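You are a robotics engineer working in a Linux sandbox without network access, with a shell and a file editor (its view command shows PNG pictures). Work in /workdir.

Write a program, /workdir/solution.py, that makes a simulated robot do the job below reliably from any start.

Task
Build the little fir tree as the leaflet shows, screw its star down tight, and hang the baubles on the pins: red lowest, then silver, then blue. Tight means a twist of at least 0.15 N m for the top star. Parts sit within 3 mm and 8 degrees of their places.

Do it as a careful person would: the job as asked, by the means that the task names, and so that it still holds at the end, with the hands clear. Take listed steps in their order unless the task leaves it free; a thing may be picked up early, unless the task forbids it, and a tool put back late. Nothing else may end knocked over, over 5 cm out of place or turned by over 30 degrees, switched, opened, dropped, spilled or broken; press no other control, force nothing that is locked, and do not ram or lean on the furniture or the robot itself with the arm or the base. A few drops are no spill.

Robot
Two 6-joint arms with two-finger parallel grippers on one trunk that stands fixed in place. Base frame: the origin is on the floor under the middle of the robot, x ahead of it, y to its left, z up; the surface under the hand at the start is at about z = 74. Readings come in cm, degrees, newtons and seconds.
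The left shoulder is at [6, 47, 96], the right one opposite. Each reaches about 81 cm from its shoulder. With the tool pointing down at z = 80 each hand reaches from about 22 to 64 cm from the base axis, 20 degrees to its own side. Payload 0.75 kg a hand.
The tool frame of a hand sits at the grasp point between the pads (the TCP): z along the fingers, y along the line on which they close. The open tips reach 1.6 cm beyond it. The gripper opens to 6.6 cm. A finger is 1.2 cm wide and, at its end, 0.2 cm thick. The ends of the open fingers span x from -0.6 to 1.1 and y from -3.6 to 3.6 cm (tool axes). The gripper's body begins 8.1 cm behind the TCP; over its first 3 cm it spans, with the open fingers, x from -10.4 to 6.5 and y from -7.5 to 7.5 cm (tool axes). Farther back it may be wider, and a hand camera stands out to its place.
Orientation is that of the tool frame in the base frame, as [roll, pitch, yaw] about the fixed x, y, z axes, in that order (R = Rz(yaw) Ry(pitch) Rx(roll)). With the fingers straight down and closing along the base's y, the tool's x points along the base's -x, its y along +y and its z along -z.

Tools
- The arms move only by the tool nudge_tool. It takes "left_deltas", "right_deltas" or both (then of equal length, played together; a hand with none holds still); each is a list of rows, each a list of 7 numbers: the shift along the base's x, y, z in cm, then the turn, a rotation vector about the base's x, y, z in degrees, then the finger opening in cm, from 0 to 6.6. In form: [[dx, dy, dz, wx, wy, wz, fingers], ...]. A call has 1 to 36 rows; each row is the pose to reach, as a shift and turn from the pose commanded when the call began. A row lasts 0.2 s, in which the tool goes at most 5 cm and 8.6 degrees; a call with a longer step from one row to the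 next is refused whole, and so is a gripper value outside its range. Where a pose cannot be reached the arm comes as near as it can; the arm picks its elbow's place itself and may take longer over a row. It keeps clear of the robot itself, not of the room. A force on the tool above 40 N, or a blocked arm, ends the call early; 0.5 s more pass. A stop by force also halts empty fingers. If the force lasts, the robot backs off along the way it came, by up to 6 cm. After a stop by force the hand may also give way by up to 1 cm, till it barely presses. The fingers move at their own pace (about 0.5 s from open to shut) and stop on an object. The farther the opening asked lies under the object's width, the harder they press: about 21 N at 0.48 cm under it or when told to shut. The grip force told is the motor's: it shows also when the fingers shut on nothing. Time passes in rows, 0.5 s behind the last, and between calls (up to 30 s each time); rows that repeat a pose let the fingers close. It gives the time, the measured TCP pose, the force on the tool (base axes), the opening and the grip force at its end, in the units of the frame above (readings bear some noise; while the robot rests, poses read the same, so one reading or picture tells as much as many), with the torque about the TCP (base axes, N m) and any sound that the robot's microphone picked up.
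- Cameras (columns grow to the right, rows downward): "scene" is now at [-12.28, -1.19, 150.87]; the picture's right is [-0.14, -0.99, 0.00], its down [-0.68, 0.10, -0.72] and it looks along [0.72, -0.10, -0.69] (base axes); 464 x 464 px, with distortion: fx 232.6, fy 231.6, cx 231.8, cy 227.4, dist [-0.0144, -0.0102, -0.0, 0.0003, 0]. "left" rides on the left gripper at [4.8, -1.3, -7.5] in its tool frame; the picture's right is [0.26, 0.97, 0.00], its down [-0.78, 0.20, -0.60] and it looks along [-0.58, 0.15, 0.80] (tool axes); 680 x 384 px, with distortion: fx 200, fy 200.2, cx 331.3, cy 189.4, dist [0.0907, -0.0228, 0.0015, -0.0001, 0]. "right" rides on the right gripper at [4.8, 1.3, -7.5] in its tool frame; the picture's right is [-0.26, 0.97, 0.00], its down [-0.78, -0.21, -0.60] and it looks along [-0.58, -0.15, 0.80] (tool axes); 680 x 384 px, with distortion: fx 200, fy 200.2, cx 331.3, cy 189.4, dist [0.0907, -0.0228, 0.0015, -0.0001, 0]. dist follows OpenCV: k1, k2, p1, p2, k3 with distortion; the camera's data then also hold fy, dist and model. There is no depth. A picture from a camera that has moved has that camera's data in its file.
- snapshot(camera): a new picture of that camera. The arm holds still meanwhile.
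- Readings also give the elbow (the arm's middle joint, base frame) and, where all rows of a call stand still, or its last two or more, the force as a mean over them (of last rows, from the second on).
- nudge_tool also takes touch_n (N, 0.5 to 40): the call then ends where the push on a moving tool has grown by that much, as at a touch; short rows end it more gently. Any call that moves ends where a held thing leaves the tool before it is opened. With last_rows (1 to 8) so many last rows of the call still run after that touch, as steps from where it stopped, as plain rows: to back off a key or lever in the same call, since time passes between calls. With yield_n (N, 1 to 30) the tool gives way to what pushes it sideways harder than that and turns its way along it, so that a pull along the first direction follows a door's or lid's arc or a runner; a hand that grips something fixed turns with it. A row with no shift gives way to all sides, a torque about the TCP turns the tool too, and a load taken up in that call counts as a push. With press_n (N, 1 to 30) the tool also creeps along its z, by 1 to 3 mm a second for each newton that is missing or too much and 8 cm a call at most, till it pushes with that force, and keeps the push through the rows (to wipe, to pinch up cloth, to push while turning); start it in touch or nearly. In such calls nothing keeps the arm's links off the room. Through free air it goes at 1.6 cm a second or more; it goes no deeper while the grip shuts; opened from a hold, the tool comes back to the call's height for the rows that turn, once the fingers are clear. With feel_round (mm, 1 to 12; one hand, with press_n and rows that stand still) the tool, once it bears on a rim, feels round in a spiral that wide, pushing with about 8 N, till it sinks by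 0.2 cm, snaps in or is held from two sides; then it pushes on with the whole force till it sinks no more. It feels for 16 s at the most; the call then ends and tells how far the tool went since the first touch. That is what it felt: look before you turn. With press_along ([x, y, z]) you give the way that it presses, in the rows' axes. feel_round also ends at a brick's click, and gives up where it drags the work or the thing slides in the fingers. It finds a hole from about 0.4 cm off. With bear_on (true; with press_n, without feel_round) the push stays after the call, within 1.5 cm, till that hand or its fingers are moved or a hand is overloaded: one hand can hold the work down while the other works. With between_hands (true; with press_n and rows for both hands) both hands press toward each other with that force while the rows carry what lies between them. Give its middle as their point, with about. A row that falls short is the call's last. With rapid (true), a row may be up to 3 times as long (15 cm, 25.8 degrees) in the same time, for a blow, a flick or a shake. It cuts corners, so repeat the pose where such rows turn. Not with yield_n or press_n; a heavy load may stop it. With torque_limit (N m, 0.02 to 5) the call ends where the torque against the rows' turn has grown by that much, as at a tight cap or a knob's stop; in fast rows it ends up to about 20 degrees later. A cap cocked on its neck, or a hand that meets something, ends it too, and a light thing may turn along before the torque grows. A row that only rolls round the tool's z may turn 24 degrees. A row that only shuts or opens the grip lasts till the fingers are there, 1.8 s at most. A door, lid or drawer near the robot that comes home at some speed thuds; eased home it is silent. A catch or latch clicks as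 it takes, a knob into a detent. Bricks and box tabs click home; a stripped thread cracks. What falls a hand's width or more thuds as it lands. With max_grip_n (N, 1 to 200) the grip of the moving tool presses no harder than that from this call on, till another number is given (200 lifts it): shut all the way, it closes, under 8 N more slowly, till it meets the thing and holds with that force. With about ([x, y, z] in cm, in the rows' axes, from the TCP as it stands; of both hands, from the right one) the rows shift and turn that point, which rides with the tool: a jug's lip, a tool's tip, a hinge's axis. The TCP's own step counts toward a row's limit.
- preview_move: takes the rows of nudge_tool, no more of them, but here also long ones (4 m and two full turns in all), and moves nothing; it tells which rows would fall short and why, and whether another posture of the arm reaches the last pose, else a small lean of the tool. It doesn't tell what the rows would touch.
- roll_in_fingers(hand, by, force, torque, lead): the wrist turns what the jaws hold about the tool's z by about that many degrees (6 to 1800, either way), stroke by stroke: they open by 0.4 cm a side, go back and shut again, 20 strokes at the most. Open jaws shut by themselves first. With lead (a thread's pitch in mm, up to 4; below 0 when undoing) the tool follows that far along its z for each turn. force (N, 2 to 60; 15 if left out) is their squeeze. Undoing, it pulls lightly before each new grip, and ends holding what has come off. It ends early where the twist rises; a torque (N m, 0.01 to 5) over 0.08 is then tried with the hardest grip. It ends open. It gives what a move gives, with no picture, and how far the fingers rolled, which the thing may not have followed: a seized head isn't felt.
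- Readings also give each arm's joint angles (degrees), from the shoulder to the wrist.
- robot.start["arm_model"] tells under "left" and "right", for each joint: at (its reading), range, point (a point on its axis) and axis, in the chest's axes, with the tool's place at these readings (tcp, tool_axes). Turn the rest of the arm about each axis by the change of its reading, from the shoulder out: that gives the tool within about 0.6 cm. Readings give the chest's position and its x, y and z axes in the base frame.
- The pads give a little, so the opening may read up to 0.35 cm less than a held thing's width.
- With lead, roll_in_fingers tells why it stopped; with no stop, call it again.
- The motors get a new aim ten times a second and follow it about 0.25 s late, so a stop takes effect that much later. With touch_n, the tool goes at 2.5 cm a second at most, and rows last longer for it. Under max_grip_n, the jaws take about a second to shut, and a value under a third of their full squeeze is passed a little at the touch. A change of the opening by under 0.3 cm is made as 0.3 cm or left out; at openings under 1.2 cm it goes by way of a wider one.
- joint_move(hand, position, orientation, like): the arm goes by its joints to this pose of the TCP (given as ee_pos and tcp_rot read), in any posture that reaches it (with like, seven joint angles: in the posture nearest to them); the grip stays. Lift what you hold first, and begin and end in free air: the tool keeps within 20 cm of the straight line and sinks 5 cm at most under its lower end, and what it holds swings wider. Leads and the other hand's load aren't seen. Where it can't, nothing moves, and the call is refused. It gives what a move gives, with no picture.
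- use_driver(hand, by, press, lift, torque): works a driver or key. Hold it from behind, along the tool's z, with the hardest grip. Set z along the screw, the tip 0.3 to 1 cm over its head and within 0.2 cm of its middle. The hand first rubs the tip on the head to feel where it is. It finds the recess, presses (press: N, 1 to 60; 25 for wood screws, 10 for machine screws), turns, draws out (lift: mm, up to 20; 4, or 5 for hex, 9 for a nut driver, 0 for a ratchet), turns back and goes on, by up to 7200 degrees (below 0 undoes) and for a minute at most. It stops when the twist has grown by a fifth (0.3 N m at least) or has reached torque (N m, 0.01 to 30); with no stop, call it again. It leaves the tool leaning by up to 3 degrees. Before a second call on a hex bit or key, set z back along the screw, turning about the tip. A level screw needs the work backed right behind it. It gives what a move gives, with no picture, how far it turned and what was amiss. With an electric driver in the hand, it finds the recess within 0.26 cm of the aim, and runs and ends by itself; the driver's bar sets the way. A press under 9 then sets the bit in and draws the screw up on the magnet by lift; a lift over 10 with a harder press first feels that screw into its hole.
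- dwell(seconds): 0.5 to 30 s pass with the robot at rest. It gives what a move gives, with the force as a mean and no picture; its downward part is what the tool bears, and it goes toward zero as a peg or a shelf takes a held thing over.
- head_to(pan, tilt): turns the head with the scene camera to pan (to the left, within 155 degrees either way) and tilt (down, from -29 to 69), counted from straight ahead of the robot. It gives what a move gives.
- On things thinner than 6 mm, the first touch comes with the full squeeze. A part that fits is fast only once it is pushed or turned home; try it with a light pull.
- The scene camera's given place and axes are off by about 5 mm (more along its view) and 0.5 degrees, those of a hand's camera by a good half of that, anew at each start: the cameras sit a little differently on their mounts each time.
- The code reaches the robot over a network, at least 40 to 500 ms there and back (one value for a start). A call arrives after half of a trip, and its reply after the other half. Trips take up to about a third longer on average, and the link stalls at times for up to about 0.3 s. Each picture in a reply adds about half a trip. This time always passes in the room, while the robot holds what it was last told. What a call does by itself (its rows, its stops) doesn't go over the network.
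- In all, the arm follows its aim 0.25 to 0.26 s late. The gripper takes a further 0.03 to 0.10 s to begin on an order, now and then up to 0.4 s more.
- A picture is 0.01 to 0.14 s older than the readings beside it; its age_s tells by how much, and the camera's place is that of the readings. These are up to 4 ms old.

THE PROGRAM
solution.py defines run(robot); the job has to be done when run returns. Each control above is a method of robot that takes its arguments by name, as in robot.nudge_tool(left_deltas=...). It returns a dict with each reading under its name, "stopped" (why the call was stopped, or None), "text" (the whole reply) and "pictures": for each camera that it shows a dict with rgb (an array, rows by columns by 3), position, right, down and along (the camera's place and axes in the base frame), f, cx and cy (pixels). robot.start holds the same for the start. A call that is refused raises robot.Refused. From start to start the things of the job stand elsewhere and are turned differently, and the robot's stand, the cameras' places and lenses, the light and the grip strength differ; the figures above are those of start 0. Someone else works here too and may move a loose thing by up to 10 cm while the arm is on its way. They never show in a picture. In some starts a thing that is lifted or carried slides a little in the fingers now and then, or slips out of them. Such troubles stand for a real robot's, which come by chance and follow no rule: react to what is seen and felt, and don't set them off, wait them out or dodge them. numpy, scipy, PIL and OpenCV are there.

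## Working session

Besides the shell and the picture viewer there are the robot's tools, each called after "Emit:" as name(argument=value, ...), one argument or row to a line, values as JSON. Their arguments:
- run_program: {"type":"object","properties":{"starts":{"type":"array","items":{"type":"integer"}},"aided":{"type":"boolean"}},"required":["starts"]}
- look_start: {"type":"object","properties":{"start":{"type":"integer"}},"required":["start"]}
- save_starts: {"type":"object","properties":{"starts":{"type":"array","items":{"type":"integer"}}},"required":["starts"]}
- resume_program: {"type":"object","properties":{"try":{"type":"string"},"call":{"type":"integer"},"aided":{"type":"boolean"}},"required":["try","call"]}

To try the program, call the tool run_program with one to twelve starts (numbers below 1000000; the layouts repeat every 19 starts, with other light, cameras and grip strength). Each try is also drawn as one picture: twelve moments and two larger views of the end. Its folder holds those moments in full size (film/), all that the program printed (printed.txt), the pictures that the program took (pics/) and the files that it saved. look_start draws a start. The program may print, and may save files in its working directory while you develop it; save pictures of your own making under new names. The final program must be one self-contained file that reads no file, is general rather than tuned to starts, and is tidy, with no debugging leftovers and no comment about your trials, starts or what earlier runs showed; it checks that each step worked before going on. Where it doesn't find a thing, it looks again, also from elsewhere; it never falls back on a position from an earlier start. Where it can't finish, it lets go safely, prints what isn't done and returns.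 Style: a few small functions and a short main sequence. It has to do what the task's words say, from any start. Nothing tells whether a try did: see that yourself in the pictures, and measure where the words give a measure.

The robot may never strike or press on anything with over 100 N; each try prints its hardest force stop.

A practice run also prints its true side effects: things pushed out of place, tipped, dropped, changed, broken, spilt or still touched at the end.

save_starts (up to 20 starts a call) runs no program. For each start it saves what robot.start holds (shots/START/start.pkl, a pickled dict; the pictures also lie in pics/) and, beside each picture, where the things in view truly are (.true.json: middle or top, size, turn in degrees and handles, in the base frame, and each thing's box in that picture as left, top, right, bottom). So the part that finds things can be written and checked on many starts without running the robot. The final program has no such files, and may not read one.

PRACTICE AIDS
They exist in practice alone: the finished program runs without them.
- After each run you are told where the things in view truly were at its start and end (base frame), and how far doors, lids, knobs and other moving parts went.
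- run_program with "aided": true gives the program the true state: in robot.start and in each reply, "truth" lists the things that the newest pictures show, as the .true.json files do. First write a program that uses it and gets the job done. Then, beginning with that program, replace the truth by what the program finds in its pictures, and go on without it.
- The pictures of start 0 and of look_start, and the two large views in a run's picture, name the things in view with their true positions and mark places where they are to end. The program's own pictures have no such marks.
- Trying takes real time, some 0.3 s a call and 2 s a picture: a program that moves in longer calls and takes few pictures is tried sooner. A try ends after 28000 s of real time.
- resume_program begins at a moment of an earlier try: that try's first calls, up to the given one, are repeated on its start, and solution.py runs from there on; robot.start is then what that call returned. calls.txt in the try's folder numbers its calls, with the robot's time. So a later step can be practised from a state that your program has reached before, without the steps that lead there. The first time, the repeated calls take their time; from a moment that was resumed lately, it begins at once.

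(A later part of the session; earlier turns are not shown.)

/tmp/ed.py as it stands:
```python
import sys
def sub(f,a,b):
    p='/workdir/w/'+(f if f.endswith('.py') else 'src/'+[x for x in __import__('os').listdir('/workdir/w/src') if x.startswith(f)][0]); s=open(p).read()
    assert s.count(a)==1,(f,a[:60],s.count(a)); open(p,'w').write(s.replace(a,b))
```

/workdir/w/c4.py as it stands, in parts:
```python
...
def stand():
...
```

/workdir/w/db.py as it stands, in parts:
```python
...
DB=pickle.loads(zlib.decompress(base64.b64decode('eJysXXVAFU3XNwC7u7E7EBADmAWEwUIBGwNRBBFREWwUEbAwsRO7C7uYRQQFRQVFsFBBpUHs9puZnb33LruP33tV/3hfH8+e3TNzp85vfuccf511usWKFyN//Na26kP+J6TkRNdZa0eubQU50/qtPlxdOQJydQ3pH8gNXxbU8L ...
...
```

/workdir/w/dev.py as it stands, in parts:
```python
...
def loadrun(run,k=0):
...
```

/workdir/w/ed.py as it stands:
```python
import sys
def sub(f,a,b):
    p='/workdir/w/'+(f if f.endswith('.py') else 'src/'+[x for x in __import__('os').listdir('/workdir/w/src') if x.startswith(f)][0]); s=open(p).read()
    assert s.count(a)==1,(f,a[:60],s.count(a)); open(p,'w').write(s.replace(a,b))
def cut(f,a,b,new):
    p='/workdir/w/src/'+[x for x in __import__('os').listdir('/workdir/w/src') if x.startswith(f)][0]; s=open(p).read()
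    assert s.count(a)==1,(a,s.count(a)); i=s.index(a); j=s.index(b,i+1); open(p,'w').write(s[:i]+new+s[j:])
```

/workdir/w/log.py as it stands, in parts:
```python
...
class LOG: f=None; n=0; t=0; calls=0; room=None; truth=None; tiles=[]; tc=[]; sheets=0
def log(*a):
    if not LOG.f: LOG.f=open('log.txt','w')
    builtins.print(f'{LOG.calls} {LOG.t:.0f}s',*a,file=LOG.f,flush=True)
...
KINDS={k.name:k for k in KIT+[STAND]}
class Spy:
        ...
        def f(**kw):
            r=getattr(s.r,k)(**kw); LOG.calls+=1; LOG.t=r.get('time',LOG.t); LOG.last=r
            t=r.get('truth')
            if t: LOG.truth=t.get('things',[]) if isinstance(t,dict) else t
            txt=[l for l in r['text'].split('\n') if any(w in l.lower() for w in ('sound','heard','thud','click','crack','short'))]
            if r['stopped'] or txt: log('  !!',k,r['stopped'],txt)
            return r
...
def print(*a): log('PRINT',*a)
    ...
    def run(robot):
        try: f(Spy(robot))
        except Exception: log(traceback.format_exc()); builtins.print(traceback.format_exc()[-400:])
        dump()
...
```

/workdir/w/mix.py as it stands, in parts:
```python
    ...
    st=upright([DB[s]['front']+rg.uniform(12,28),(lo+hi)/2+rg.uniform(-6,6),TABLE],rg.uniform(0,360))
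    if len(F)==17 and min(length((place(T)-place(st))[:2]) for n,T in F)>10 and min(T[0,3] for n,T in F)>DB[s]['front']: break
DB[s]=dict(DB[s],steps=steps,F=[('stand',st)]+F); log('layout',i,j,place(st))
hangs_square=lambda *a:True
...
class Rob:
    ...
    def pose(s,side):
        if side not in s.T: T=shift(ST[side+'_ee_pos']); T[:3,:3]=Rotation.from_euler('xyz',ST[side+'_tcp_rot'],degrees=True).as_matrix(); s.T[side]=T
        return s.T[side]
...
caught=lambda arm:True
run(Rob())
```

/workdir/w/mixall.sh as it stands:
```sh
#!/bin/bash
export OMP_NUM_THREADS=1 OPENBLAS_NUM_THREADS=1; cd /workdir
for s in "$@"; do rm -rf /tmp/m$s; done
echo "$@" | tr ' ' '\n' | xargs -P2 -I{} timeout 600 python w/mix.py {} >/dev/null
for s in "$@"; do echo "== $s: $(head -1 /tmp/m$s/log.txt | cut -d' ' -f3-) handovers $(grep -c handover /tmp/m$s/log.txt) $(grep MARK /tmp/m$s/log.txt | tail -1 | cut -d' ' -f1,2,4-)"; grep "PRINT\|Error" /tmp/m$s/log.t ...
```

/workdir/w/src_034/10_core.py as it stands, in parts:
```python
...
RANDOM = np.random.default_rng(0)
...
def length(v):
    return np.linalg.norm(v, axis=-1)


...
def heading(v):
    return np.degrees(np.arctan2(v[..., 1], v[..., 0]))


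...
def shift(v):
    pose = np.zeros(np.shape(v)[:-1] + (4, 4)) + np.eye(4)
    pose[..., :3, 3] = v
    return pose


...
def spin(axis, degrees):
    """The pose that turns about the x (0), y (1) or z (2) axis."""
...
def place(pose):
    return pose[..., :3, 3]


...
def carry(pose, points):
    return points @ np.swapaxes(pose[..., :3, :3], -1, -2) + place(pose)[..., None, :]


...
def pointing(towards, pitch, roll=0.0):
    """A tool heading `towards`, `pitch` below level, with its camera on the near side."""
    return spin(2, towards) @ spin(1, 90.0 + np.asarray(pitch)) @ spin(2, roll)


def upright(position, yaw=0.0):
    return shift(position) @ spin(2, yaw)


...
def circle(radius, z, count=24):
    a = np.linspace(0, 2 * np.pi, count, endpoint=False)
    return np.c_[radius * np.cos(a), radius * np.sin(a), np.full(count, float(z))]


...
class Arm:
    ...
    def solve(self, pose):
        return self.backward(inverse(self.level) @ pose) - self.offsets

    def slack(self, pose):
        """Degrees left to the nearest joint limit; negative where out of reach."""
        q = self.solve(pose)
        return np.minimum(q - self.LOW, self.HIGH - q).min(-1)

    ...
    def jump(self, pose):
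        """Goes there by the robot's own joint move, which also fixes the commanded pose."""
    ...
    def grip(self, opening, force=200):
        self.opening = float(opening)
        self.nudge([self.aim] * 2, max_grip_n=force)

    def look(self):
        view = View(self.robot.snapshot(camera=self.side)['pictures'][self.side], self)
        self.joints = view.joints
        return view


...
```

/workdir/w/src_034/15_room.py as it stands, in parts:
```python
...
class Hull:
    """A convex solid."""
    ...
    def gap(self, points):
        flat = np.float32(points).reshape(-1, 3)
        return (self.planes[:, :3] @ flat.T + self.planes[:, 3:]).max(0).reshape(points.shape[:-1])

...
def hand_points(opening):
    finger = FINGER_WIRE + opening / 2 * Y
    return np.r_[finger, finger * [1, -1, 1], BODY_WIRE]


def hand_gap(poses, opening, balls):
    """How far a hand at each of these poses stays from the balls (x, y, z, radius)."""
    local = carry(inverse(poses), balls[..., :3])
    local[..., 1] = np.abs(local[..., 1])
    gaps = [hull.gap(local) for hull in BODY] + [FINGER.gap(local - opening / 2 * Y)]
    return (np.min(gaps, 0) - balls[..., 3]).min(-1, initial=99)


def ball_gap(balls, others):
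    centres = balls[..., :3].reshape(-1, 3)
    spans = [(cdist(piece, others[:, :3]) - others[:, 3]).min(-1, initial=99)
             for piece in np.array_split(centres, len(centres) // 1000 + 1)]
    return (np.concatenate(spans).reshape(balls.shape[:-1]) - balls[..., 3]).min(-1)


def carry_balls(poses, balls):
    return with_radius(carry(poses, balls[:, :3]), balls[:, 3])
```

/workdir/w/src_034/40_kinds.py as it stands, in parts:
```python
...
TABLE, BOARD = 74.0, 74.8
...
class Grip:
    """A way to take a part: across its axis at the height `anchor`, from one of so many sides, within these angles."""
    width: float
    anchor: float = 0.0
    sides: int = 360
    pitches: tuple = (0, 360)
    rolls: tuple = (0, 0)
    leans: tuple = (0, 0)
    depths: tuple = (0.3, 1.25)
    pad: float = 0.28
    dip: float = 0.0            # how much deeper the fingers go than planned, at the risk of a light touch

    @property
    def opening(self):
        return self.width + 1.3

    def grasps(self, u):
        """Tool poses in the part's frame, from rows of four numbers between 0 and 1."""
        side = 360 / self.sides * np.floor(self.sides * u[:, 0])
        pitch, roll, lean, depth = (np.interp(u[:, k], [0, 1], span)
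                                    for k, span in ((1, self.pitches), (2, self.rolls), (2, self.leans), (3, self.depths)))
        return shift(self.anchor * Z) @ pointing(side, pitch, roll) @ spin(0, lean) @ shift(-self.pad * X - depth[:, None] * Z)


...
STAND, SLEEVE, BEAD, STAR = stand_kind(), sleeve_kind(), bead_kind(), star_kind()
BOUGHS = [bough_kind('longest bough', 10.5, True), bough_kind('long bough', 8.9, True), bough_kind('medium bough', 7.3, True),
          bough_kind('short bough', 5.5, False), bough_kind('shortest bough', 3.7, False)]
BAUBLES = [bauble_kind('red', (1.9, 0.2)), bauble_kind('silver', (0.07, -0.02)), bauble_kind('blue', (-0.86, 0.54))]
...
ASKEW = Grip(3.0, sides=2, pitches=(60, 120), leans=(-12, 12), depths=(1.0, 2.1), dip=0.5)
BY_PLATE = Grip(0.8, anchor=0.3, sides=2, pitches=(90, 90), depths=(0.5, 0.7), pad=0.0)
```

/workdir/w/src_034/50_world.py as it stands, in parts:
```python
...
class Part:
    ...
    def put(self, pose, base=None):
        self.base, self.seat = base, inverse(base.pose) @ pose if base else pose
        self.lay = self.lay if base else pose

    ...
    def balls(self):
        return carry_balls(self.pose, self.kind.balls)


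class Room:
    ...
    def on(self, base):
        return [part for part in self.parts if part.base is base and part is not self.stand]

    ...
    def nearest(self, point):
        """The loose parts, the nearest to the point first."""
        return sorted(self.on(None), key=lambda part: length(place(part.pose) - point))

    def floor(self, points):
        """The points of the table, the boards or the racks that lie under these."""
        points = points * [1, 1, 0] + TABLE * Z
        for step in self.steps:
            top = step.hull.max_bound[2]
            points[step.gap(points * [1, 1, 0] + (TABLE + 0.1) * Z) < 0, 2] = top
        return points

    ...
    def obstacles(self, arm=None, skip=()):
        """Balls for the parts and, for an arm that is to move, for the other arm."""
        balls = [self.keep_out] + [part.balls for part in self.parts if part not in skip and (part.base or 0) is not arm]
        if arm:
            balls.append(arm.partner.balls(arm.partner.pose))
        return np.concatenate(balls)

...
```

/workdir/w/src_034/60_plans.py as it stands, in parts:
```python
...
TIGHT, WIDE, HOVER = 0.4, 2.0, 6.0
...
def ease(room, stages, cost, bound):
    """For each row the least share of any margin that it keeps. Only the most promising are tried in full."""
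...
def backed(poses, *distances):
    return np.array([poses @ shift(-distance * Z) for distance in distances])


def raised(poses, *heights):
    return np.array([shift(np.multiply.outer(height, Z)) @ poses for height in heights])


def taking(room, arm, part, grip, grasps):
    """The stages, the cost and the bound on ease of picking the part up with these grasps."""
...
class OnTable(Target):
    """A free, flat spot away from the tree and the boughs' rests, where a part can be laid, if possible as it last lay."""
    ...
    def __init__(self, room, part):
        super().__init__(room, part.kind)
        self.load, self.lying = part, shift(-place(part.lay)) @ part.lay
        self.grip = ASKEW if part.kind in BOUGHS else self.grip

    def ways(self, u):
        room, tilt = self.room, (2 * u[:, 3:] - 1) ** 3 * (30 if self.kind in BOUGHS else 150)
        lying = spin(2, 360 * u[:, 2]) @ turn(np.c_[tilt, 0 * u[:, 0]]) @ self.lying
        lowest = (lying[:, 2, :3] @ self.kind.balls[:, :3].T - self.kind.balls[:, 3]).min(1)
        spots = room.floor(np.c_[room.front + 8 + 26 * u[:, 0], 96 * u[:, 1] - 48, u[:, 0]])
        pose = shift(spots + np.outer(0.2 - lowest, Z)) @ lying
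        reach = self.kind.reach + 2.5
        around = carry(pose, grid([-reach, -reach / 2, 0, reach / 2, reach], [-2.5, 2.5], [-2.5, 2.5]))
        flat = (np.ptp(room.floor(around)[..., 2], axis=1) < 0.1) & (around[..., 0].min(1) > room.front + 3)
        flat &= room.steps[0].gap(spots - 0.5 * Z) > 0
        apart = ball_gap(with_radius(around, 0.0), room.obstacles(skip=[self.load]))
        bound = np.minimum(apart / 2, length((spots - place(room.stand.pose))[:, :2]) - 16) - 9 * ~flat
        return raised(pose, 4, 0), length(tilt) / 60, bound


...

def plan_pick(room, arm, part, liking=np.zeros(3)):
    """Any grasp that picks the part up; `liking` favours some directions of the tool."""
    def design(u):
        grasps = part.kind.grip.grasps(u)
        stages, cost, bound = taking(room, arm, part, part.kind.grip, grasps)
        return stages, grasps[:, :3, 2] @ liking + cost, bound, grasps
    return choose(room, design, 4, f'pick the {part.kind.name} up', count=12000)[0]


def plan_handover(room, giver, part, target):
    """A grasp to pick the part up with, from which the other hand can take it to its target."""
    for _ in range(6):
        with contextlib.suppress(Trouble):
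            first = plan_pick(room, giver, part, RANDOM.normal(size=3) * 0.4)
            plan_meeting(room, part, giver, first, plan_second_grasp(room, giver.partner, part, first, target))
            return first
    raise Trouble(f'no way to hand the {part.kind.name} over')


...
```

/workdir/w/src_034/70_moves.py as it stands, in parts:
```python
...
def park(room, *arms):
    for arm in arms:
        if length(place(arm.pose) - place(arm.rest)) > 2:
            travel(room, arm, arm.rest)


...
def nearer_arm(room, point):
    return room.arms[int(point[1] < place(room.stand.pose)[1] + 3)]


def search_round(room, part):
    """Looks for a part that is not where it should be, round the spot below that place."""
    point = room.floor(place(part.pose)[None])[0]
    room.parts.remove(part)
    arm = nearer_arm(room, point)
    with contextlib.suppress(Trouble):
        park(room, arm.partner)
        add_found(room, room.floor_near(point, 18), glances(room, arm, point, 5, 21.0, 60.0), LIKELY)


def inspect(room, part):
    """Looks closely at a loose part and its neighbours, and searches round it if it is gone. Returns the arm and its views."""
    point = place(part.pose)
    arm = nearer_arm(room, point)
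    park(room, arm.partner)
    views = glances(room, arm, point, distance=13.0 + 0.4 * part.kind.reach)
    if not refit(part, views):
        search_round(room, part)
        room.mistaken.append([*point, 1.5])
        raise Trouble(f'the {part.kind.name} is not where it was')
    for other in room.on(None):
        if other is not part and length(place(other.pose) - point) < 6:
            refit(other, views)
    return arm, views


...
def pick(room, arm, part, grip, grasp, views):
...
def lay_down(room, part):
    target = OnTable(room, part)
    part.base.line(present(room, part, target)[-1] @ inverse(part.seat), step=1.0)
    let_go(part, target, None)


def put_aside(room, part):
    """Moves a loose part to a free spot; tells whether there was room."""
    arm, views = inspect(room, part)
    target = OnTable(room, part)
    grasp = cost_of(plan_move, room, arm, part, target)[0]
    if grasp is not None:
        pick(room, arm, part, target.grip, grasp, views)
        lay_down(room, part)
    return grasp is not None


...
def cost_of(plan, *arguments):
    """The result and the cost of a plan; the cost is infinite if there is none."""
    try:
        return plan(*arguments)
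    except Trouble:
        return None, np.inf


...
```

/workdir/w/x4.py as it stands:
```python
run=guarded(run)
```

```bash
cd /workdir/w; export OMP_NUM_THREADS=1 OPENBLAS_NUM_THREADS=1; cat > t43.py <<'E'
from dev import *
room=loadrun('/tmp/m100','10 stack short bough')
p=[p for p in room.on(None) if p.kind is BEAD][0]; print(p.pose, [s.gap(place(p.pose)[None]*[1,1,0]+74.3*Z) for s in room.steps],[s.gap(place(p.pose)[None]) for s in room.solids]); print(room.steps[1].hull.points[1::2])
arm=room.arms[1]; u=RANDOM.random((20000,4)); G=BEAD.grip.grasps(u); st,cost,bound=taking(room,arm,p,BEAD.grip,G)
e=ease(room,st,cost,bound); print(np.sort(e)[-5:])
tool=p.pose@G; ok=(arm.slack(tool)>0)&(tool[:,2,2]<-0.2); print(ok.sum())
pts=carry(tool[ok],hand_points(BEAD.grip.opening))
for nm,h in (('table',room.solids[0]),('leaf',room.solids[-1]),('board',room.steps[1])): print(nm,np.sort(h.gap(pts).min(-1))[-3:])
g=np.min([h.gap(pts).min(-1) for h in room.solids+room.steps],0); k=np.argsort(-g)[:5]; print(g[k],tool[ok][k][:,:3,2],bound[ok][k])
E
python t43.py; cat /tmp/bash_jobs.1000/c0e5576b2ba3/stdout
```

```text
[[  0.42  -0.78  -0.47  61.33]
 [  0.21  -0.42   0.88 -33.11]
 [ -0.88  -0.47  -0.01  75.18]
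 [  0.     0.     0.     1.  ]] [array([52.93], dtype=float32), array([1.59], dtype=float32), array([25.07], dtype=float32), array([18.57], dtype=float32)] [array([1.18], dtype=float32), array([43.33], dtype=float32), array([69.11], dtype=float32), array([45.33], dtype=float32), array([11.61], dtype=float32)]
[[ 29.   -43.51  74.8 ]
 [ 30.71 -17.56  74.8 ]
 [ 58.94 -45.47  74.8 ]
 [ 60.65 -19.53  74.8 ]]
[-0.16 -0.15 -0.13 -0.12  0.18]
2206
table [0.72 0.73 0.73]
leaf [10.78 10.79 10.81]
board [0.08 0.16 0.19]
[0.19 0.16 0.08 0.07 0.07] [[-0.05 -0.13 -0.99]
 [-0.02 -0.22 -0.97]
 [-0.08  0.   -1.  ]
 [-0.01 -0.07 -1.  ]
 [-0.08 -0.08 -0.99]] [1.14 1.15 1.15 1.14 1.15]
```

```bash
cd /workdir/w; export OMP_NUM_THREADS=1 OPENBLAS_NUM_THREADS=1; grep -n "ASKEW\|\.dip\|put_aside" src/*.py; cat > _e.py <<'E'
from ed import *
sub('70','''    """Moves a loose part to a free spot; tells whether there was room."""
    arm, views = inspect(room, part)
    target = OnTable(room, part)
    grasp = cost_of(plan_move, room, arm, part, target)[0]
    if grasp is not None:
        pick(room, arm, part, target.grip, grasp, views)
        lay_down(room, part)
    return grasp is not None
''','''    """Moves a loose part to a free spot, if need be with a bolder grip; tells whether there was room."""
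    arm, views = inspect(room, part)
    target, usual = OnTable(room, part), part.kind.grip
    for grip in [ASKEW] if part.kind in BOUGHS else [usual, replace(usual, depths=np.add(usual.depths, 0.5), dip=0.5)]:
        target.grip = grip
        grasp = cost_of(plan_move, room, arm, part, target)[0]
        if grasp is not None:
            pick(room, arm, part, grip, grasp, views)
            lay_down(room, part)
            return True
    return False
''')
sub('60','''        self.grip = ASKEW if part.kind in BOUGHS else self.grip
''','')
E
python _e.py; rm _e.py; cd ..; w/build.sh w/log.py w/x4.py
python - <<'E'
s=open('/workdir/w/mix.py').read()
s=s.replace("DB[s]=dict(DB[s],steps=steps","""if seed>=1000:
    H=[Hull(p) for p in steps]; c=steps[1].mean(0); G=[f for f in F if 'bough' in f[0]]; placed=[carry_balls(st,STAND.balls)]
    def floor_(P):
        z=np.full(len(P),TABLE)
        for h in H: z[h.gap(P*[1,1,0]+74.1*Z)<0]=h.hull.max_bound[2]
        return z
    for n,T in [f for f in F if 'bough' not in f[0]]:
        k=KINDS[n]
        if n!='star' and T[2,2]>0.95 and T[2,3]>76.5 and rg.random()<.5 or n=='star' and 0: pass
        while 1:
            tilt=97 if n=='star' else rg.choice([0,90]) if 'bauble' not in n else rg.choice([0,112],p=[.5,.5])
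            Q=shift(c*[1,1,0]+rg.uniform(-1,1,3)*[19,17,0])@spin(2,rg.uniform(0,360))@spin(1,tilt)@spin(2,90*(n=='star'))
            b=carry_balls(Q,k.balls); low=b[:,2]-b[:,3]; f=floor_(b[:,:3]); z0=floor_(place(Q)[None])[0]
            Q=shift((z0-low.min())*Z)@Q; b=carry_balls(Q,k.balls)
            near=floor_(place(Q)+circle(.7,0,8))
            if np.ptp(near)<.1 and min((h.gap(b[:,:3])-b[:,3]).min() for h in H)>-.08 and ball_gap(b,np.concatenate(placed))>.3 and Q[0,3]>DB[s]['front']+1: break
        placed.append(b); G.append((n,Q))
    F=G
    class Dummy:
        eye=0*X
        def within(s,*a): return s
        without=within
    def glances(room,arm,point,count=2,distance=13.0,rise=55.0): return [arm.look()]
    def travel(room,arm,pose): arm.jump(pose)
    sweep=lambda room,stray=0:[a.look() for a in room.arms]
DB[s]=dict(DB[s],steps=steps""")
open('/workdir/w/mix.py','w').write(s)
E
time w/mixall.sh 100 1000 1001 1002
```

```text
src/40_kinds.py:135:ASKEW = Grip(3.0, sides=2, pitches=(60, 120), leans=(-12, 12), depths=(1.0, 2.1), dip=0.5)
src/60_plans.py:169:        self.grip = ASKEW if part.kind in BOUGHS else self.grip
src/70_moves.py:255:    grasp = grasp @ shift(grip.dip * Z)
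src/70_moves.py:318:def put_aside(room, part):
src/70_moves.py:392:            any(put_aside(room, other) for other in room.nearest(place(parts[0].pose))[:3])
src/80_job.py:34:            put_aside(room, part)
2323 solution.py
== 100: layout 7 18 [41.96  0.89 74.  ] handovers 1 836 1986s 20 straighten cpu 138
369 789s PRINT there was no room to pick the bead up
== 1000: layout 6 0 [37.86 -2.61 74.  ] handovers 1 477 631s 20 straighten cpu 74
102 131s PRINT there was no room to pick the long bough up
== 1001: layout 1 2 [42.93  7.53 74.  ] handovers 1 465 616s 20 straighten cpu 65
== 1002: layout 11 7 [39.31 -5.38 74.  ] handovers 1 487 667s 20 straighten cpu 62
real	3m23.818s
user	5m25.277s
sys	0m14.142s
```

```bash
cd /workdir; w/mixall.sh $(seq 1003 1042) > /tmp/mix1.txt 2>&1
```

```text
Still running in the background as job /tmp/bash_jobs.1000/b16a06d21359 (pid 21265).
```

```bash
for s in $(seq 1003 1042); do [ -f /tmp/m$s/log.txt ] && echo "$s $(tail -1 /tmp/m$s/log.txt | cut -c1-70) | $(grep PRINT /tmp/m$s/log.txt | grep -v 'is built\|Not done' | cut -d' ' -f4- | sort | uniq -c | tr -s ' ' | tr '\n' ';' | sed 's/there was no room to pick the/NR/g' | cut -c1-200)"; done
```

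```text
1003 465 618s PRINT The tree is built and decorated. | 
1004 463 613s PRINT The tree is built and decorated. | 
1005 372 451s PRINT Not done: put the bead on the post, put the shortest bo |  12 NR bead up;
1006 464 615s PRINT The tree is built and decorated. | 
1007 516 728s PRINT The tree is built and decorated. | 
1008 489 642s PRINT The tree is built and decorated. |  1 NR long bough up;
1009 514 715s PRINT The tree is built and decorated. | 
1010 489 671s PRINT The tree is built and decorated. | 
1011 501 696s PRINT The tree is built and decorated. | 
1012 465 617s PRINT The tree is built and decorated. | 
1013 464 616s PRINT The tree is built and decorated. | 
1014 464 616s PRINT The tree is built and decorated. | 
1015 526 738s PRINT The tree is built and decorated. | 
1016 407 495s PRINT Not done: screw the star down, hang a red bauble, hang  |  12 NR star up;
1017 491 671s PRINT The tree is built and decorated. | 
1018 466 629s PRINT The tree is built and decorated. | 
1019 503 686s PRINT The tree is built and decorated. |  1 NR long bough up;
1020 239 286s PRINT Not done: put the longest bough on the post, put the be |  12 NR longest bough up;
1021 463 615s PRINT The tree is built and decorated. | 
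1022 478 634s PRINT The tree is built and decorated. |  1 NR long bough up;
1023 489 670s PRINT The tree is built and decorated. | 
1024 480 638s PRINT The tree is built and decorated. |  1 NR silver bauble up;
1025 464 615s PRINT The tree is built and decorated. | 
1026 492 679s PRINT The tree is built and decorated. | 
1027 464 616s PRINT The tree is built and decorated. | 
1028 504 688s PRINT The tree is built and decorated. | 
1029 284 338s PRINT Not done: put the long bough on the post, put the bead  |  12 NR long bough up;
1030 478 633s PRINT The tree is built and decorated. |  1 NR blue bauble up;
1031 464 614s PRINT The tree is built and decorated. | 
1032 489 671s PRINT The tree is built and decorated. | 
1033 489 616s PRINT Not done: hang a red bauble, hang a silver bauble, hang |  12 NR red bauble up;
1034 454 605s PRINT The tree is built and decorated. | 
1035 454 600s PRINT The tree is built and decorated. | 
1036 465 615s PRINT The tree is built and decorated. | 
1037 463 614s PRINT The tree is built and decorated. | 
1038 489 669s PRINT The tree is built and decorated. | 
1039 489 670s PRINT The tree is built and decorated. | 
1040 397 523s refit blue bauble True 0.70 [ 34.83 -21.95  76.99] [0. 0. 0.  | 
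```

```bash
cd /workdir/w; export OMP_NUM_THREADS=1 OPENBLAS_NUM_THREADS=1; cat > t43.py <<'E'
from dev import *
for seed,name in eval(sys.argv[1]):
    room=loadrun(f'/tmp/m{seed}',-1); kind=KINDS[name]
    for p in [p for p in room.on(None) if p.kind is kind]:
        c=place(p.pose); print('==',seed,name,c,'x',p.pose[:3,0],'z',p.pose[:3,2],'steps',[round(float(s.gap(c[None]*[1,1,0]+74.3*Z)[0]),1) for s in room.steps],'leaf %.1f'%room.solids[-1].gap(c[None])[0],'front',room.front,'stand',place(room.stand.pose))
        print('  neighbours',[(q.kind.name,round(float(ball_gap(p.balls,q.balls)),1)) for q in room.nearest(c)[1:4]])
        arm=nearer_arm(room,c); arm.partner.joints=arm.partner.solve(arm.partner.rest); print('  reach %.1f'%length((c-arm.shoulder)[:2]))
        usual=kind.grip
        for grip in [usual,ASKEW if kind in BOUGHS else replace(usual, depths=np.add(usual.depths, 0.5), dip=0.5)]:
            u=RANDOM.random((30000,4)); G=grip.grasps(u); st,cost,bound=taking(room,arm,p,grip,G)
            e=ease(room,st,cost,bound); tool=p.pose@G; sl=arm.slack(backed(tool,HOVER,0)).min(0); ok=(sl>2.7)&(tool[:,2,2]<-0.1)&(bound>.45)
            k=np.flatnonzero(ok)[:3000]; pts=carry(tool[k],hand_points(grip.opening))
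            gs=np.array([h.gap(pts).min(-1) for h in [room.solids[0],room.solids[-1]]+room.steps]+[hand_gap(tool[k],grip.opening,room.obstacles(arm,[p])),hand_gap(tool[k],grip.opening,p.balls)])
            b=gs.min(0).argmax() if len(k) else 0
            print('  ease %.2f'%e.max(),'reachable',ok.sum(),'gaps table,leaf,L,R,r1,r2,others,self',gs[:,b] if len(k) else '', 'slack %.1f'%sl[k[b]] if len(k) else '')
            t=OnTable(room,p); t.grip=grip; print('  aside cost',cost_of(plan_move,room,arm,p,t)[1])
E
python t43.py "[(1005,'bead'),(1016,'star'),(1020,'longest bough'),(1029,'long bough'),(1033,'red bauble')]"
```

```text
== 1005 bead [ 68.03 -11.71  74.9 ] x [0.54 0.84 0.  ] z [0. 0. 1.] steps [30.8, 3.8, 27.3, 20.8] leaf 3.7 front 29.0 stand [35.97  4.55 74.  ]
  neighbours [('red bauble', 12.8), ('silver bauble', 22.4), ('silver bauble', 30.8)]
  reach 71.4
  ease 0.22 reachable 0 gaps table,leaf,L,R,r1,r2,others,self  
  aside cost inf
  ease 0.38 reachable 1 gaps table,leaf,L,R,r1,r2,others,self [-1.04  3.73 28.91 -1.84  7.81  4.93  1.16  0.6 ] slack 2.8
  aside cost inf
== 1016 star [61.29 -6.49 74.95] x [-0.99 -0.14 -0.  ] z [-0.14  0.98 -0.12] steps [24.9, 3.1, 21.5, 15.0] leaf 5.7 front 29.5 stand [36.    4.53 74.  ]
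  neighbours [('silver bauble', 10.5), ('blue bauble', 22.1), ('silver bauble', 31.8)]
  reach 68.5
  ease -0.07 reachable 700 gaps table,leaf,L,R,r1,r2,others,self [-0.03  3.65 21.75 -0.17  9.15  4.36  3.35  0.5 ] slack 3.4
  aside cost inf
  ease 0.07 reachable 815 gaps table,leaf,L,R,r1,r2,others,self [ 0.41  4.09 21.66  0.02  8.88  4.08  3.71  0.53] slack 4.0
  aside cost inf
== 1020 longest bough [ 49.67 -10.33  76.05] x [-0.91 -0.4   0.12] z [0.12 0.04 0.99] steps [23.6, 8.1, 14.0, 11.0] leaf 13.1 front 25.0 stand [38.71  6.7  74.  ]
  neighbours [('star', 6.5), ('bead', 11.3), ('red bauble', 10.5)]
  reach 57.0
  ease 1.12 reachable 10467 gaps table,leaf,L,R,r1,r2,others,self [ 1.09 10.09 16.01  3.75 10.03  6.2   4.58  0.6 ] slack 4.4
  aside cost 0.37398519255424495
  ease 1.14 reachable 10964 gaps table,leaf,L,R,r1,r2,others,self [ 1.    8.89 13.56  4.65  8.39  6.87  6.06  0.61] slack 5.0
  aside cost 0.6071727654814478
== 1029 long bough [59.84 31.48 75.33] x [-0.52 -0.85 -0.02] z [-0.01 -0.02  1.  ] steps [0.1, 47.5, 50.5, 50.5] leaf 0.8 front 24.0 stand [36.    4.62 74.  ]
  neighbours [('shortest bough', 12.1), ('short bough', 19.8), ('medium bough', 12.3)]
  reach 56.0
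  ease -2.46 reachable 17922 gaps table,leaf,L,R,r1,r2,others,self [ 1.01 -0.95  0.23 28.89 31.9  31.9   4.26  0.58] slack 7.5
  aside cost inf
  ease -1.01 reachable 21565 gaps table,leaf,L,R,r1,r2,others,self [ 1.1  -0.38  0.3  33.2  36.21 36.21  8.21  0.58] slack 19.7
  aside cost inf
== 1033 red bauble [ 62.07 -16.44  75.39] x [ 0.02  0.37 -0.93] z [-0.04 -0.93 -0.37] steps [27.1, 2.3, 24.9, 18.4] leaf -0.2 front 25.5 stand [35.42  3.74 74.  ]
  neighbours [('silver bauble', 10.7), ('silver bauble', 19.1), ('blue bauble', 30.8)]
  reach 63.9
  ease -2.19 reachable 960 gaps table,leaf,L,R,r1,r2,others,self [-0.42 -0.68 15.    1.56  9.7   6.32  4.55  0.66] slack 6.4
  aside cost inf
  ease -0.83 reachable 1192 gaps table,leaf,L,R,r1,r2,others,self [ 0.53 -0.33 19.14  0.06  8.25  5.24  1.46 -0.22] slack 12.7
  aside cost inf
```

```bash
grep -v "held\|way cost" /tmp/m1020/log.txt | cut -c1-120 | sed -n 1,70p | grep -A50 "MARK 3"
```

```text
70 85s MARK 3 stack sleeve cpu 8
71 85s refit longest bough True 0.70 [43.52 -3.91 75.85] [0. 0. 0. 0. 0. 0.]
72 85s refit longest bough True 0.70 [43.52 -3.91 75.85] [0. 0. 0. 0. 0. 0.]
72 85s plan longest bough right cost 0.61 pitch 80
76 92s closed longest bough right 3.0 [-0. -0. -0.]
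82 99s let go longest bough right lag [-0. -0. -0.] f [ 0.4  0.4 -0.3] 
84 102s PRINT there was no room to pick the longest bough up
85 102s refit longest bough True 0.70 [ 49.39 -11.16  75.83] [0. 0. 0. 0. 0. 0.]
86 102s refit longest bough True 0.70 [ 49.39 -11.16  75.83] [0. 0. 0. 0. 0. 0.]
86 102s plan longest bough right cost 0.54 pitch 89
90 108s closed longest bough right 3.0 [-0. -0. -0.]
96 115s let go longest bough right lag [-0. -0. -0.] f [ 0.4  0.4 -0.3] 
98 119s PRINT there was no room to pick the longest bough up
99 119s refit longest bough True 0.70 [ 43.58 -10.41  75.84] [0. 0. 0. 0. 0. 0.]
100 119s refit longest bough True 0.70 [ 43.58 -10.41  75.84] [0. 0. 0. 0. 0. 0.]
100 119s plan longest bough right cost 0.54 pitch 86
104 125s closed longest bough right 3.0 [-0. -0.  0.]
110 132s let go longest bough right lag [-0. -0. -0.] f [ 0.4  0.4 -0.3] 
112 135s PRINT there was no room to pick the longest bough up
113 135s refit longest bough True 0.70 [ 48.12 -10.74  75.84] [0. 0. 0. 0. 0. 0.]
114 135s refit longest bough True 0.70 [ 48.12 -10.74  75.84] [0. 0. 0. 0. 0. 0.]
114 135s plan longest bough right cost 0.50 pitch 60
118 141s closed longest bough right 3.0 [-0. -0.  0.]
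124 148s let go longest bough right lag [-0. -0.  0.] f [ 0.4  0.4 -0.3] 
126 152s PRINT there was no room to pick the longest bough up
127 152s refit longest bough True 0.70 [48.39 -8.75 75.84] [0. 0. 0. 0. 0. 0.]
128 152s refit longest bough True 0.70 [48.39 -8.75 75.84] [0. 0. 0. 0. 0. 0.]
128 152s plan longest bough right cost 0.53 pitch 77
132 158s closed longest bough right 3.0 [-0. -0. -0.]
138 165s let go longest bough right lag [-0. -0. -0.] f [ 0.4  0.4 -0.3] 
140 168s PRINT there was no room to pick the longest bough up
141 168s refit longest bough True 0.70 [ 50.81 -10.18  75.86] [0. 0. 0. 0. 0. 0.]
142 168s refit longest bough True 0.70 [ 50.81 -10.18  75.86] [0. 0. 0. 0. 0. 0.]
142 168s plan longest bough right cost 0.50 pitch 61
146 175s closed longest bough right 3.0 [-0. -0. -0.]
152 182s let go longest bough right lag [-0. -0. -0.] f [ 0.4  0.4 -0.3] 
154 185s PRINT there was no room to pick the longest bough up
155 185s refit longest bough True 0.70 [53.3  -8.46 75.86] [0. 0. 0. 0. 0. 0.]
156 185s refit longest bough True 0.70 [53.3  -8.46 75.86] [0. 0. 0. 0. 0. 0.]
156 185s plan longest bough right cost 0.54 pitch 55
160 191s closed longest bough right 3.0 [-0. -0. -0.]
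166 198s let go longest bough right lag [-0. -0. -0.] f [ 0.4  0.4 -0.3] 
```

```bash
cd /workdir/w; export OMP_NUM_THREADS=1 OPENBLAS_NUM_THREADS=1; cat > _e.py <<'E'
from ed import *
sub('70','''def search_round(room, part):''','''def picking_arm(room, part):
    """The nearer arm; for a bough if possible the left one, which alone gets every bough onto the post."""
    arm = nearer_arm(room, place(part.pose))
    if part.kind in BOUGHS and arm.side == 'right':
        with contextlib.suppress(Trouble):
            plan_pick(room, arm.partner, part)
            return arm.partner
    return arm


def search_round(room, part):''')
sub('70','''    point = place(part.pose)
    arm = nearer_arm(room, point)
    park(room, arm.partner)
    views = glances(room, arm, point, distance''','''    arm, point = picking_arm(room, part), place(part.pose)
    park(room, arm.partner)
    views = glances(room, arm, point, distance''')
sub('60','''        return raised(pose, 4, 0), length(tilt) / 60, bound
''','''        remote = np.maximum(length((spots - room.arms[0].shoulder)[:, :2]) - 54, 0) * (self.kind in BOUGHS)
        return raised(pose, 4, 0), length(tilt) / 60 + remote / 8, bound
''')
E
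python _e.py; rm _e.py; cd ..; w/build.sh w/log.py w/x4.py
python - <<'E'
s=open('/workdir/w/mix.py').read()
s=s.replace("and Q[0,3]>DB[s]['front']+1: break","and Q[0,3]>DB[s]['front']+1 and Hull(np.array(DB[s]['leaf'])).gap(b[:,:3]).min()>2.5 and length((place(Q)-[6,-47,0])[:2])<66: break")
s=s.replace("if len(F)==17 and","if min(Hull(np.array(DB[s]['leaf'])).gap(carry(T,KINDS[n].balls[:,:3])).min() for n,T in F if 'bough' in n)>1 and len(F)==17 and")
s=s.replace("run(Rob())","""if seed>=2000:
    _slide=slide_on; victim=BOUGHS[seed%5]
    def slide_on(room,target):
        if target.kind is victim and not hasattr(LOG,'done'):
            LOG.done=1; p=[p for p in room.parts if p.kind is victim][0]
            while 1:
                Q=upright(place(room.stand.pose)*[1,1,0]+rg.uniform(-1,1,3)*[15,15,0]+74.5*Z,rg.uniform(0,360)); b=carry_balls(Q,victim.balls)
                if ball_gap(b,room.obstacles(skip=[p]))>0.1 and min(h.gap(b[:,:3]).min() for h in room.steps+room.solids[1:])>.3 and b[:,0].min()>room.front-2: break
            p.put(Q); log('PRINT dropped',victim.name,place(Q),'%.0f'%heading(Q[:3,0]))
        _slide(room,target)
    job=lambda room,f=job:f(room)[:4+2*(seed%5)]
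run(Rob())""")
open('/workdir/w/mix.py','w').write(s)
E
cat > w/mixsum.sh <<'E'
#!/bin/bash
for s in "$@"; do [ -f /tmp/m$s/log.txt ] && echo "$s $(tail -1 /tmp/m$s/log.txt | cut -d' ' -f4- | cut -c1-17) | $(grep PRINT /tmp/m$s/log.txt | grep -v 'is built\|Not done' | cut -d' ' -f4- | uniq -c | tr -s ' ' | tr '\n' ';' | sed 's/there was no room to pick the/NR/g' | cut -c1-200)"; done
E
chmod +x w/mixsum.sh; timeout 560 w/mixall.sh $(seq 2000 2019) >/dev/null; w/mixsum.sh $(seq 2000 2019)
```

```text
2333 solution.py
2000 Not done: put the |  1 dropped longest bough [31.13 1.61 74.5 ] -64; 12 NR longest bough up;
2001 The tree is built |  1 dropped long bough [49.64 8.52 74.5 ] -174;
2002 Not done: put the |  1 dropped medium bough [50.09 -3.15 74.5 ] 93; 12 NR medium bough up;
2003 Not done: put the |  1 dropped short bough [40.14 13.01 74.5 ] -175; 12 NR short bough up;
2004 The tree is built |  1 dropped shortest bough [48.75 -7.3 74.5 ] 7; 2 NR shortest bough up;
2005 longest bough Tru |  1 dropped longest bough [27.56 3.03 74.5 ] -73; 8 NR longest bough up;
2006 The tree is built |  1 dropped long bough [29.11 -8.72 74.5 ] 124;
2007 medium bough True |  1 dropped medium bough [27.54 -2.32 74.5 ] 98; 4 NR medium bough up;
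```

```bash
cd /workdir/w; export OMP_NUM_THREADS=1 OPENBLAS_NUM_THREADS=1; pkill -f mix.py; cat > _e.py <<'E'
from ed import *
sub('40','''    pad: float = 0.28
''','''    pad: float = 0.28
    slide: float = 0.0          # how far off the middle it may be taken, along its x
''')
sub('40','''        side = 360 / self.sides * np.floor(self.sides * u[:, 0])
''','''        side, share = np.divmod(self.sides * u[:, 0], 1)
        spot = shift(self.anchor * Z + np.outer(2 * share - 1, self.slide * X))
''')
sub('40','''        return shift(self.anchor * Z) @ pointing(side, pitch, roll) @ spin(0, lean) @ shift(-self.pad * X - depth[:, None] * Z)
''','''        aim = pointing(360 / self.sides * side, pitch, roll) @ spin(0, lean)
        return spot @ aim @ shift(-self.pad * X - depth[:, None] * Z)
''')
sub('40','''BY_PLATE = Grip(0.8, anchor=0.3, sides=2, pitches=(90, 90), depths=(0.5, 0.7), pad=0.0)
''','''BY_PLATE = Grip(0.8, anchor=0.3, sides=2, pitches=(90, 90), depths=(0.5, 0.7), pad=0.0)


def clearing_grips(kind):
    """Ways to get a part out of an awkward place, the boldest last."""
    if kind in BOUGHS:
        return [ASKEW, replace(ASKEW, width=2.8, pitches=(25, 155), slide=0.55 * kind.reach)]
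    return [kind.grip, replace(kind.grip, depths=np.add(kind.grip.depths, 0.5), dip=0.5)]
''')
sub('60','''def plan_pick(room, arm, part, liking=np.zeros(3)):''','''def plan_pick(room, arm, part, grip, liking=np.zeros(3)):''')
sub('60','''        grasps = part.kind.grip.grasps(u)
        stages, cost, bound = taking(room, arm, part, part.kind.grip, grasps)
''','''        grasps = grip.grasps(u)
        stages, cost, bound = taking(room, arm, part, grip, grasps)
''')
sub('60','''plan_pick(room, giver, part, RANDOM''','''plan_pick(room, giver, part, part.kind.grip, RANDOM''')
sub('70','''plan_pick(room, arm.partner, part)''','''plan_pick(room, arm.partner, part, clearing_grips(part.kind)[-1])''')
sub('70','''    target, usual = OnTable(room, part), part.kind.grip
    for grip in [ASKEW] if part.kind in BOUGHS else [usual, replace(usual, depths=np.add(usual.depths, 0.5), dip=0.5)]:
''','''    target = OnTable(room, part)
    for grip in clearing_grips(part.kind):
''')
sub('70','''to a free spot, if need be with a bolder grip; tells''','''to a free spot; tells''')
E
python _e.py; rm _e.py; cd ..; w/build.sh w/log.py w/x4.py
python - <<'E'
s=open('/workdir/w/mix.py').read()
a=s.index("if seed>=2000:"); s=s[:a]+'''if seed>=2000:
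    _fetch=loose_parts; n=seed%5; victim=BOUGHS[n] if seed<3000 else [BEAD,STAR,*BAUBLES][n]
    def loose_parts(room,kind):
        left=[p for p in room.on(None) if p.kind is victim]
        if kind is victim and len(left)==1 and not hasattr(LOG,'done'):
            LOG.done=1; p=left[0]
            while 1:
                Q=upright(place(room.stand.pose)*[1,1,0]+rg.uniform(-1,1,3)*[14,14,0],rg.uniform(0,360))
                if seed>=3000: Q=Q@spin(1,[90,97,112,112,112][n])@spin(2,90*(n==1))
                b=carry_balls(Q,victim.balls); Q=shift((TABLE-(b[:,2]-b[:,3]).min())*Z)@Q; b=carry_balls(Q,victim.balls)
                if (length((b[:,:3]-place(room.stand.pose))[:,:2])-b[:,3]).min()>5.9 and ball_gap(b,room.obstacles(skip=[p]))>0.1 and min((h.gap(b[:,:3])-b[:,3]).min() for h in room.steps+room.solids[1:])>0 and Q[0,3]>room.front+1: break
            p.put(Q); log('PRINT dropped',victim.name,(place(Q)-place(room.stand.pose))[:2].round(1),'%.0f'%heading(Q[:3,0]))
        return _fetch(room,kind)
    job=lambda room,f=job:f(room)[:4+2*n if seed<3000 else [11,13,15,17,19][n]]
    attempt=lambda *a,f=attempt,tries=6:f(*a,tries=tries)
run(Rob())
'''
open('/workdir/w/mix.py','w').write(s)
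E
(w/mixall.sh $(seq 2000 2014) $(seq 3000 3014) >/dev/null 2>&1 &) ; sleep 570; w/mixsum.sh $(seq 2000 2014)
```

```text
2343 solution.py
2000 The tree is built |  1 dropped longest bough [5.2 9.4] 14;
2001 The tree is built |  1 dropped long bough [ 0.4 13. ] -9;
2002 The tree is built |  1 dropped medium bough [13.1 -7.3] 93; 1 NR medium bough up;
2003 The tree is built |  1 dropped short bough [3.8 7.8] -175; 1 NR short bough up;
2004 The tree is built |  1 dropped shortest bough [ 11.9 -11. ] 7; 4 NR shortest bough up;
2005 The tree is built |  1 dropped longest bough [-7.1 -8.2] 143; 1 NR longest bough up;
2006 The tree is built |  1 dropped long bough [ -6.4 -12.4] 124;
2007 The tree is built |  1 dropped medium bough [-7.9 -6.4] 98; 2 NR medium bough up;
2008 The tree is built |  1 dropped short bough [ 8.2 -13.5] 164;
2009 The tree is built |  1 dropped shortest bough [10.2 -6.5] -54; 4 NR shortest bough up;
2010 The tree is built |  1 dropped longest bough [-3.3 7.6] 48; 1 NR longest bough up;
2011 The tree is built |  1 dropped long bough [-3.8 9.2] -121;
2012 The tree is built |  1 dropped medium bough [6.1 5.7] -22; 1 NR medium bough up;
2013 The tree is built |  1 dropped short bough [ -6.6 -10.4] -15; 1 NR short bough up;
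2014 The tree is built |  1 dropped shortest bough [12.6 4. ] -165;
```

```bash
cd /workdir; sleep 570; w/mixsum.sh $(seq 2000 2014) $(seq 3000 3014)
```

```text
2000 The tree is built |  1 dropped longest bough [5.2 9.4] 14;
2001 The tree is built |  1 dropped long bough [ 0.4 13. ] -9;
2002 The tree is built |  1 dropped medium bough [13.1 -7.3] 93; 1 NR medium bough up;
2003 The tree is built |  1 dropped short bough [3.8 7.8] -175; 1 NR short bough up;
2004 The tree is built |  1 dropped shortest bough [ 11.9 -11. ] 7; 4 NR shortest bough up;
2005 The tree is built |  1 dropped longest bough [-7.1 -8.2] 143; 1 NR longest bough up;
2006 The tree is built |  1 dropped long bough [ -6.4 -12.4] 124;
2007 The tree is built |  1 dropped medium bough [-7.9 -6.4] 98; 2 NR medium bough up;
2008 The tree is built |  1 dropped short bough [ 8.2 -13.5] 164;
2009 The tree is built |  1 dropped shortest bough [10.2 -6.5] -54; 4 NR shortest bough up;
2010 The tree is built |  1 dropped longest bough [-3.3 7.6] 48; 1 NR longest bough up;
2011 The tree is built |  1 dropped long bough [-3.8 9.2] -121;
2012 The tree is built |  1 dropped medium bough [6.1 5.7] -22; 1 NR medium bough up;
2013 The tree is built |  1 dropped short bough [ -6.6 -10.4] -15; 1 NR short bough up;
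2014 The tree is built |  1 dropped shortest bough [12.6 4. ] -165;
3000 The tree is built |  1 dropped bead [ 3.9 12.5] 83;
3001 Not done: put the |  6 NR long bough up;
3002 The tree is built |  1 dropped red bauble [ 7.1 -7.3] 121;
3003 The tree is built |  1 dropped silver bauble [13.4 -5.5] -130;
3004 The tree is built |  1 dropped blue bauble [ 8.5 -4.3] 119;
3005 The tree is built |  1 dropped bead [ 2.6 -13.4] -135;
3006 Not done: screw t |  1 NR bead up; 1 dropped star [11.7 5.8] -3; 6 NR star up;
3007 The tree is built |  1 dropped red bauble [10.4 7.4] 149;
3008 The tree is built |  1 dropped silver bauble [ -3. -12.4] -121;
3009 The tree is built |  1 dropped blue bauble [-0.7 11.1] 176;
3010 The tree is built |  1 dropped bead [-8.7 11.6] 53;
3011 The tree is built |  1 dropped star [ 8.9 -13.5] 149;
3012 The tree is built |  1 dropped red bauble [5.2 5.3] 119;
3013 The tree is built |  1 NR long bough up; 1 dropped silver bauble [-2.9 -7.7] -170;
3014 The tree is built |  1 dropped blue bauble [11.7 5. ] 74;
```

```bash
cd /workdir/w; export OMP_NUM_THREADS=1 OPENBLAS_NUM_THREADS=1; sed -i 's/for grip in \[usual,ASKEW.*$/for grip in [usual]+clearing_grips(kind)[kind not in BOUGHS:]:/' t43.py; python t43.py "[(3001,'long bough'),(3006,'star')]"; grep -A40 dropped /tmp/m3006/log.txt | cut -c1-110 | grep -v "held\|way cost" | head -30;  grep -A40 "MARK 5" /tmp/m3001/log.txt | cut -c1-110 | grep -v "held\|way cost" | head -20
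```

```text
== 3001 long bough [61.82 39.29 74.96] x [0.06 1.   0.01] z [ 0.35 -0.03  0.94] steps [0.9, 58.0, 61.0, 61.0] leaf 12.3 front 24.5 stand [35.97  4.55 74.  ]
  neighbours [('short bough', 11.8), ('shortest bough', 24.0), ('medium bough', 15.4)]
  reach 56.4
  ease -2.35 reachable 0 gaps table,leaf,L,R,r1,r2,others,self  
  aside cost inf
  ease -0.06 reachable 0 gaps table,leaf,L,R,r1,r2,others,self  
  aside cost inf
  ease 0.06 reachable 0 gaps table,leaf,L,R,r1,r2,others,self  
  aside cost inf
== 3006 star [43.36 47.99 76.07] x [-0.16 -0.99 -0.03] z [-0.93  0.16 -0.32] steps [-0.1, 59.6, 62.6, 62.6] leaf 21.2 front 28.5 stand [36.    4.61 74.  ]
  neighbours [('blue bauble', 61.4), ('red bauble', 64.9), ('silver bauble', 73.8)]
  reach 37.4
  ease 1.33 reachable 5965 gaps table,leaf,L,R,r1,r2,others,self [ 0.94 19.23  0.92 57.51 60.51 60.51 25.9   0.68] slack 29.9
  aside cost 0.8290420277088523
  ease 1.38 reachable 5978 gaps table,leaf,L,R,r1,r2,others,self [ 1.55 17.43  1.18 55.88 58.87 58.89 23.54  0.68] slack 15.2
  aside cost 0.8897163932551507
242 305s PRINT dropped star [11.7  5.8] -3
243 305s refit star True 0.70 [47.65 10.41 74.95] [0. 0. 0. 0. 0. 0.]
244 305s refit star True 0.70 [47.65 10.41 74.95] [0. 0. 0. 0. 0. 0.]
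244 305s plan star left cost 0.91 pitch 51
248 311s closed star left 2.6000000000000005 [-0. -0.  0.]
254 319s let go star left lag [-0. -0.  0.] f [-0.5  0.  -0.3] 
256 322s PRINT there was no room to pick the star up
257 322s refit star True 0.70 [56.53 34.28 75.95] [0. 0. 0. 0. 0. 0.]
258 322s refit star True 0.70 [56.53 34.28 75.95] [0. 0. 0. 0. 0. 0.]
258 322s plan star left cost 0.87 pitch 32
262 328s closed star left 2.6000000000000005 [-0. -0.  0.]
268 336s let go star left lag [-0. -0.  0.] f [-0.5  0.  -0.3] 
270 339s PRINT there was no room to pick the star up
271 339s refit star True 0.70 [52.98 38.13 75.95] [0. 0. 0. 0. 0. 0.]
272 339s refit star True 0.70 [52.98 38.13 75.95] [0. 0. 0. 0. 0. 0.]
272 339s plan star left cost 0.98 pitch 58
276 345s closed star left 2.6000000000000005 [-0. -0.  0.]
282 352s let go star left lag [-0.  0.  0.] f [-0.5  0.  -0.3] 
284 356s PRINT there was no room to pick the star up
285 356s refit star True 0.70 [51.16 35.62 75.95] [0. 0. 0. 0. 0. 0.]
286 356s refit star True 0.70 [51.16 35.62 75.95] [0. 0. 0. 0. 0. 0.]
286 356s plan star left cost 0.91 pitch 44
290 362s closed star left 2.6000000000000005 [-0.  0.  0.]
296 369s let go star left lag [-0. -0.  0.] f [-0.5  0.  -0.3] 
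298 373s PRINT there was no room to pick the star up
299 373s refit star True 0.70 [46.16 47.08 75.95] [0. 0. 0. 0. 0. 0.]
300 373s refit star True 0.70 [46.16 47.08 75.95] [0. 0. 0. 0. 0. 0.]
300 373s plan star left cost 0.76 pitch 54
304 379s closed star left 2.6000000000000005 [-0.  0.  0.]
310 386s let go star left lag [0. 0. 0.] f [-0.5  0.  -0.3] 
88 112s MARK 5 stack bead cpu 8
90 114s refit long bough True 0.70 [61.82 39.29 74.96] [0. 0. 0. 0. 0. 0.]
91 114s refit long bough True 0.70 [61.82 39.29 74.96] [0. 0. 0. 0. 0. 0.]
92 114s refit short bough True 0.70 [51.08 34.86 76.04] [0. 0. 0. 0. 0. 0.]
92 114s plan short bough left cost 0.68 pitch 87
96 121s closed short bough left 3.0 [-0.  0. -0.]
102 128s let go short bough left lag [-0.  0. -0.] f [-0.4  0.  -0.4] 
104 131s PRINT there was no room to pick the long bough up
105 131s refit long bough True 0.70 [61.82 39.29 74.96] [0. 0. 0. 0. 0. 0.]
106 131s refit long bough True 0.70 [61.82 39.29 74.96] [0. 0. 0. 0. 0. 0.]
107 131s refit medium bough True 0.70 [40.11 35.78 76.09] [0. 0. 0. 0. 0. 0.]
107 131s refit shortest bough True 0.70 [34.59 36.23 76.15] [0. 0. 0. 0. 0. 0.]
107 131s plan medium bough left cost 1.56 pitch 67
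111 138s closed medium bough left 3.0 [-0.  0.  0.]
117 145s let go medium bough left lag [-0.  0.  0.] f [-0.4  0.  -0.4] 
119 148s PRINT there was no room to pick the long bough up
120 148s refit long bough True 0.70 [61.82 39.29 74.96] [0. 0. 0. 0. 0. 0.]
121 148s refit long bough True 0.70 [61.82 39.29 74.96] [0. 0. 0. 0. 0. 0.]
122 148s refit short bough True 0.70 [50.42 16.18 75.92] [0. 0. 0. 0. 0. 0.]
122 148s plan short bough left cost 0.64 pitch 80
```

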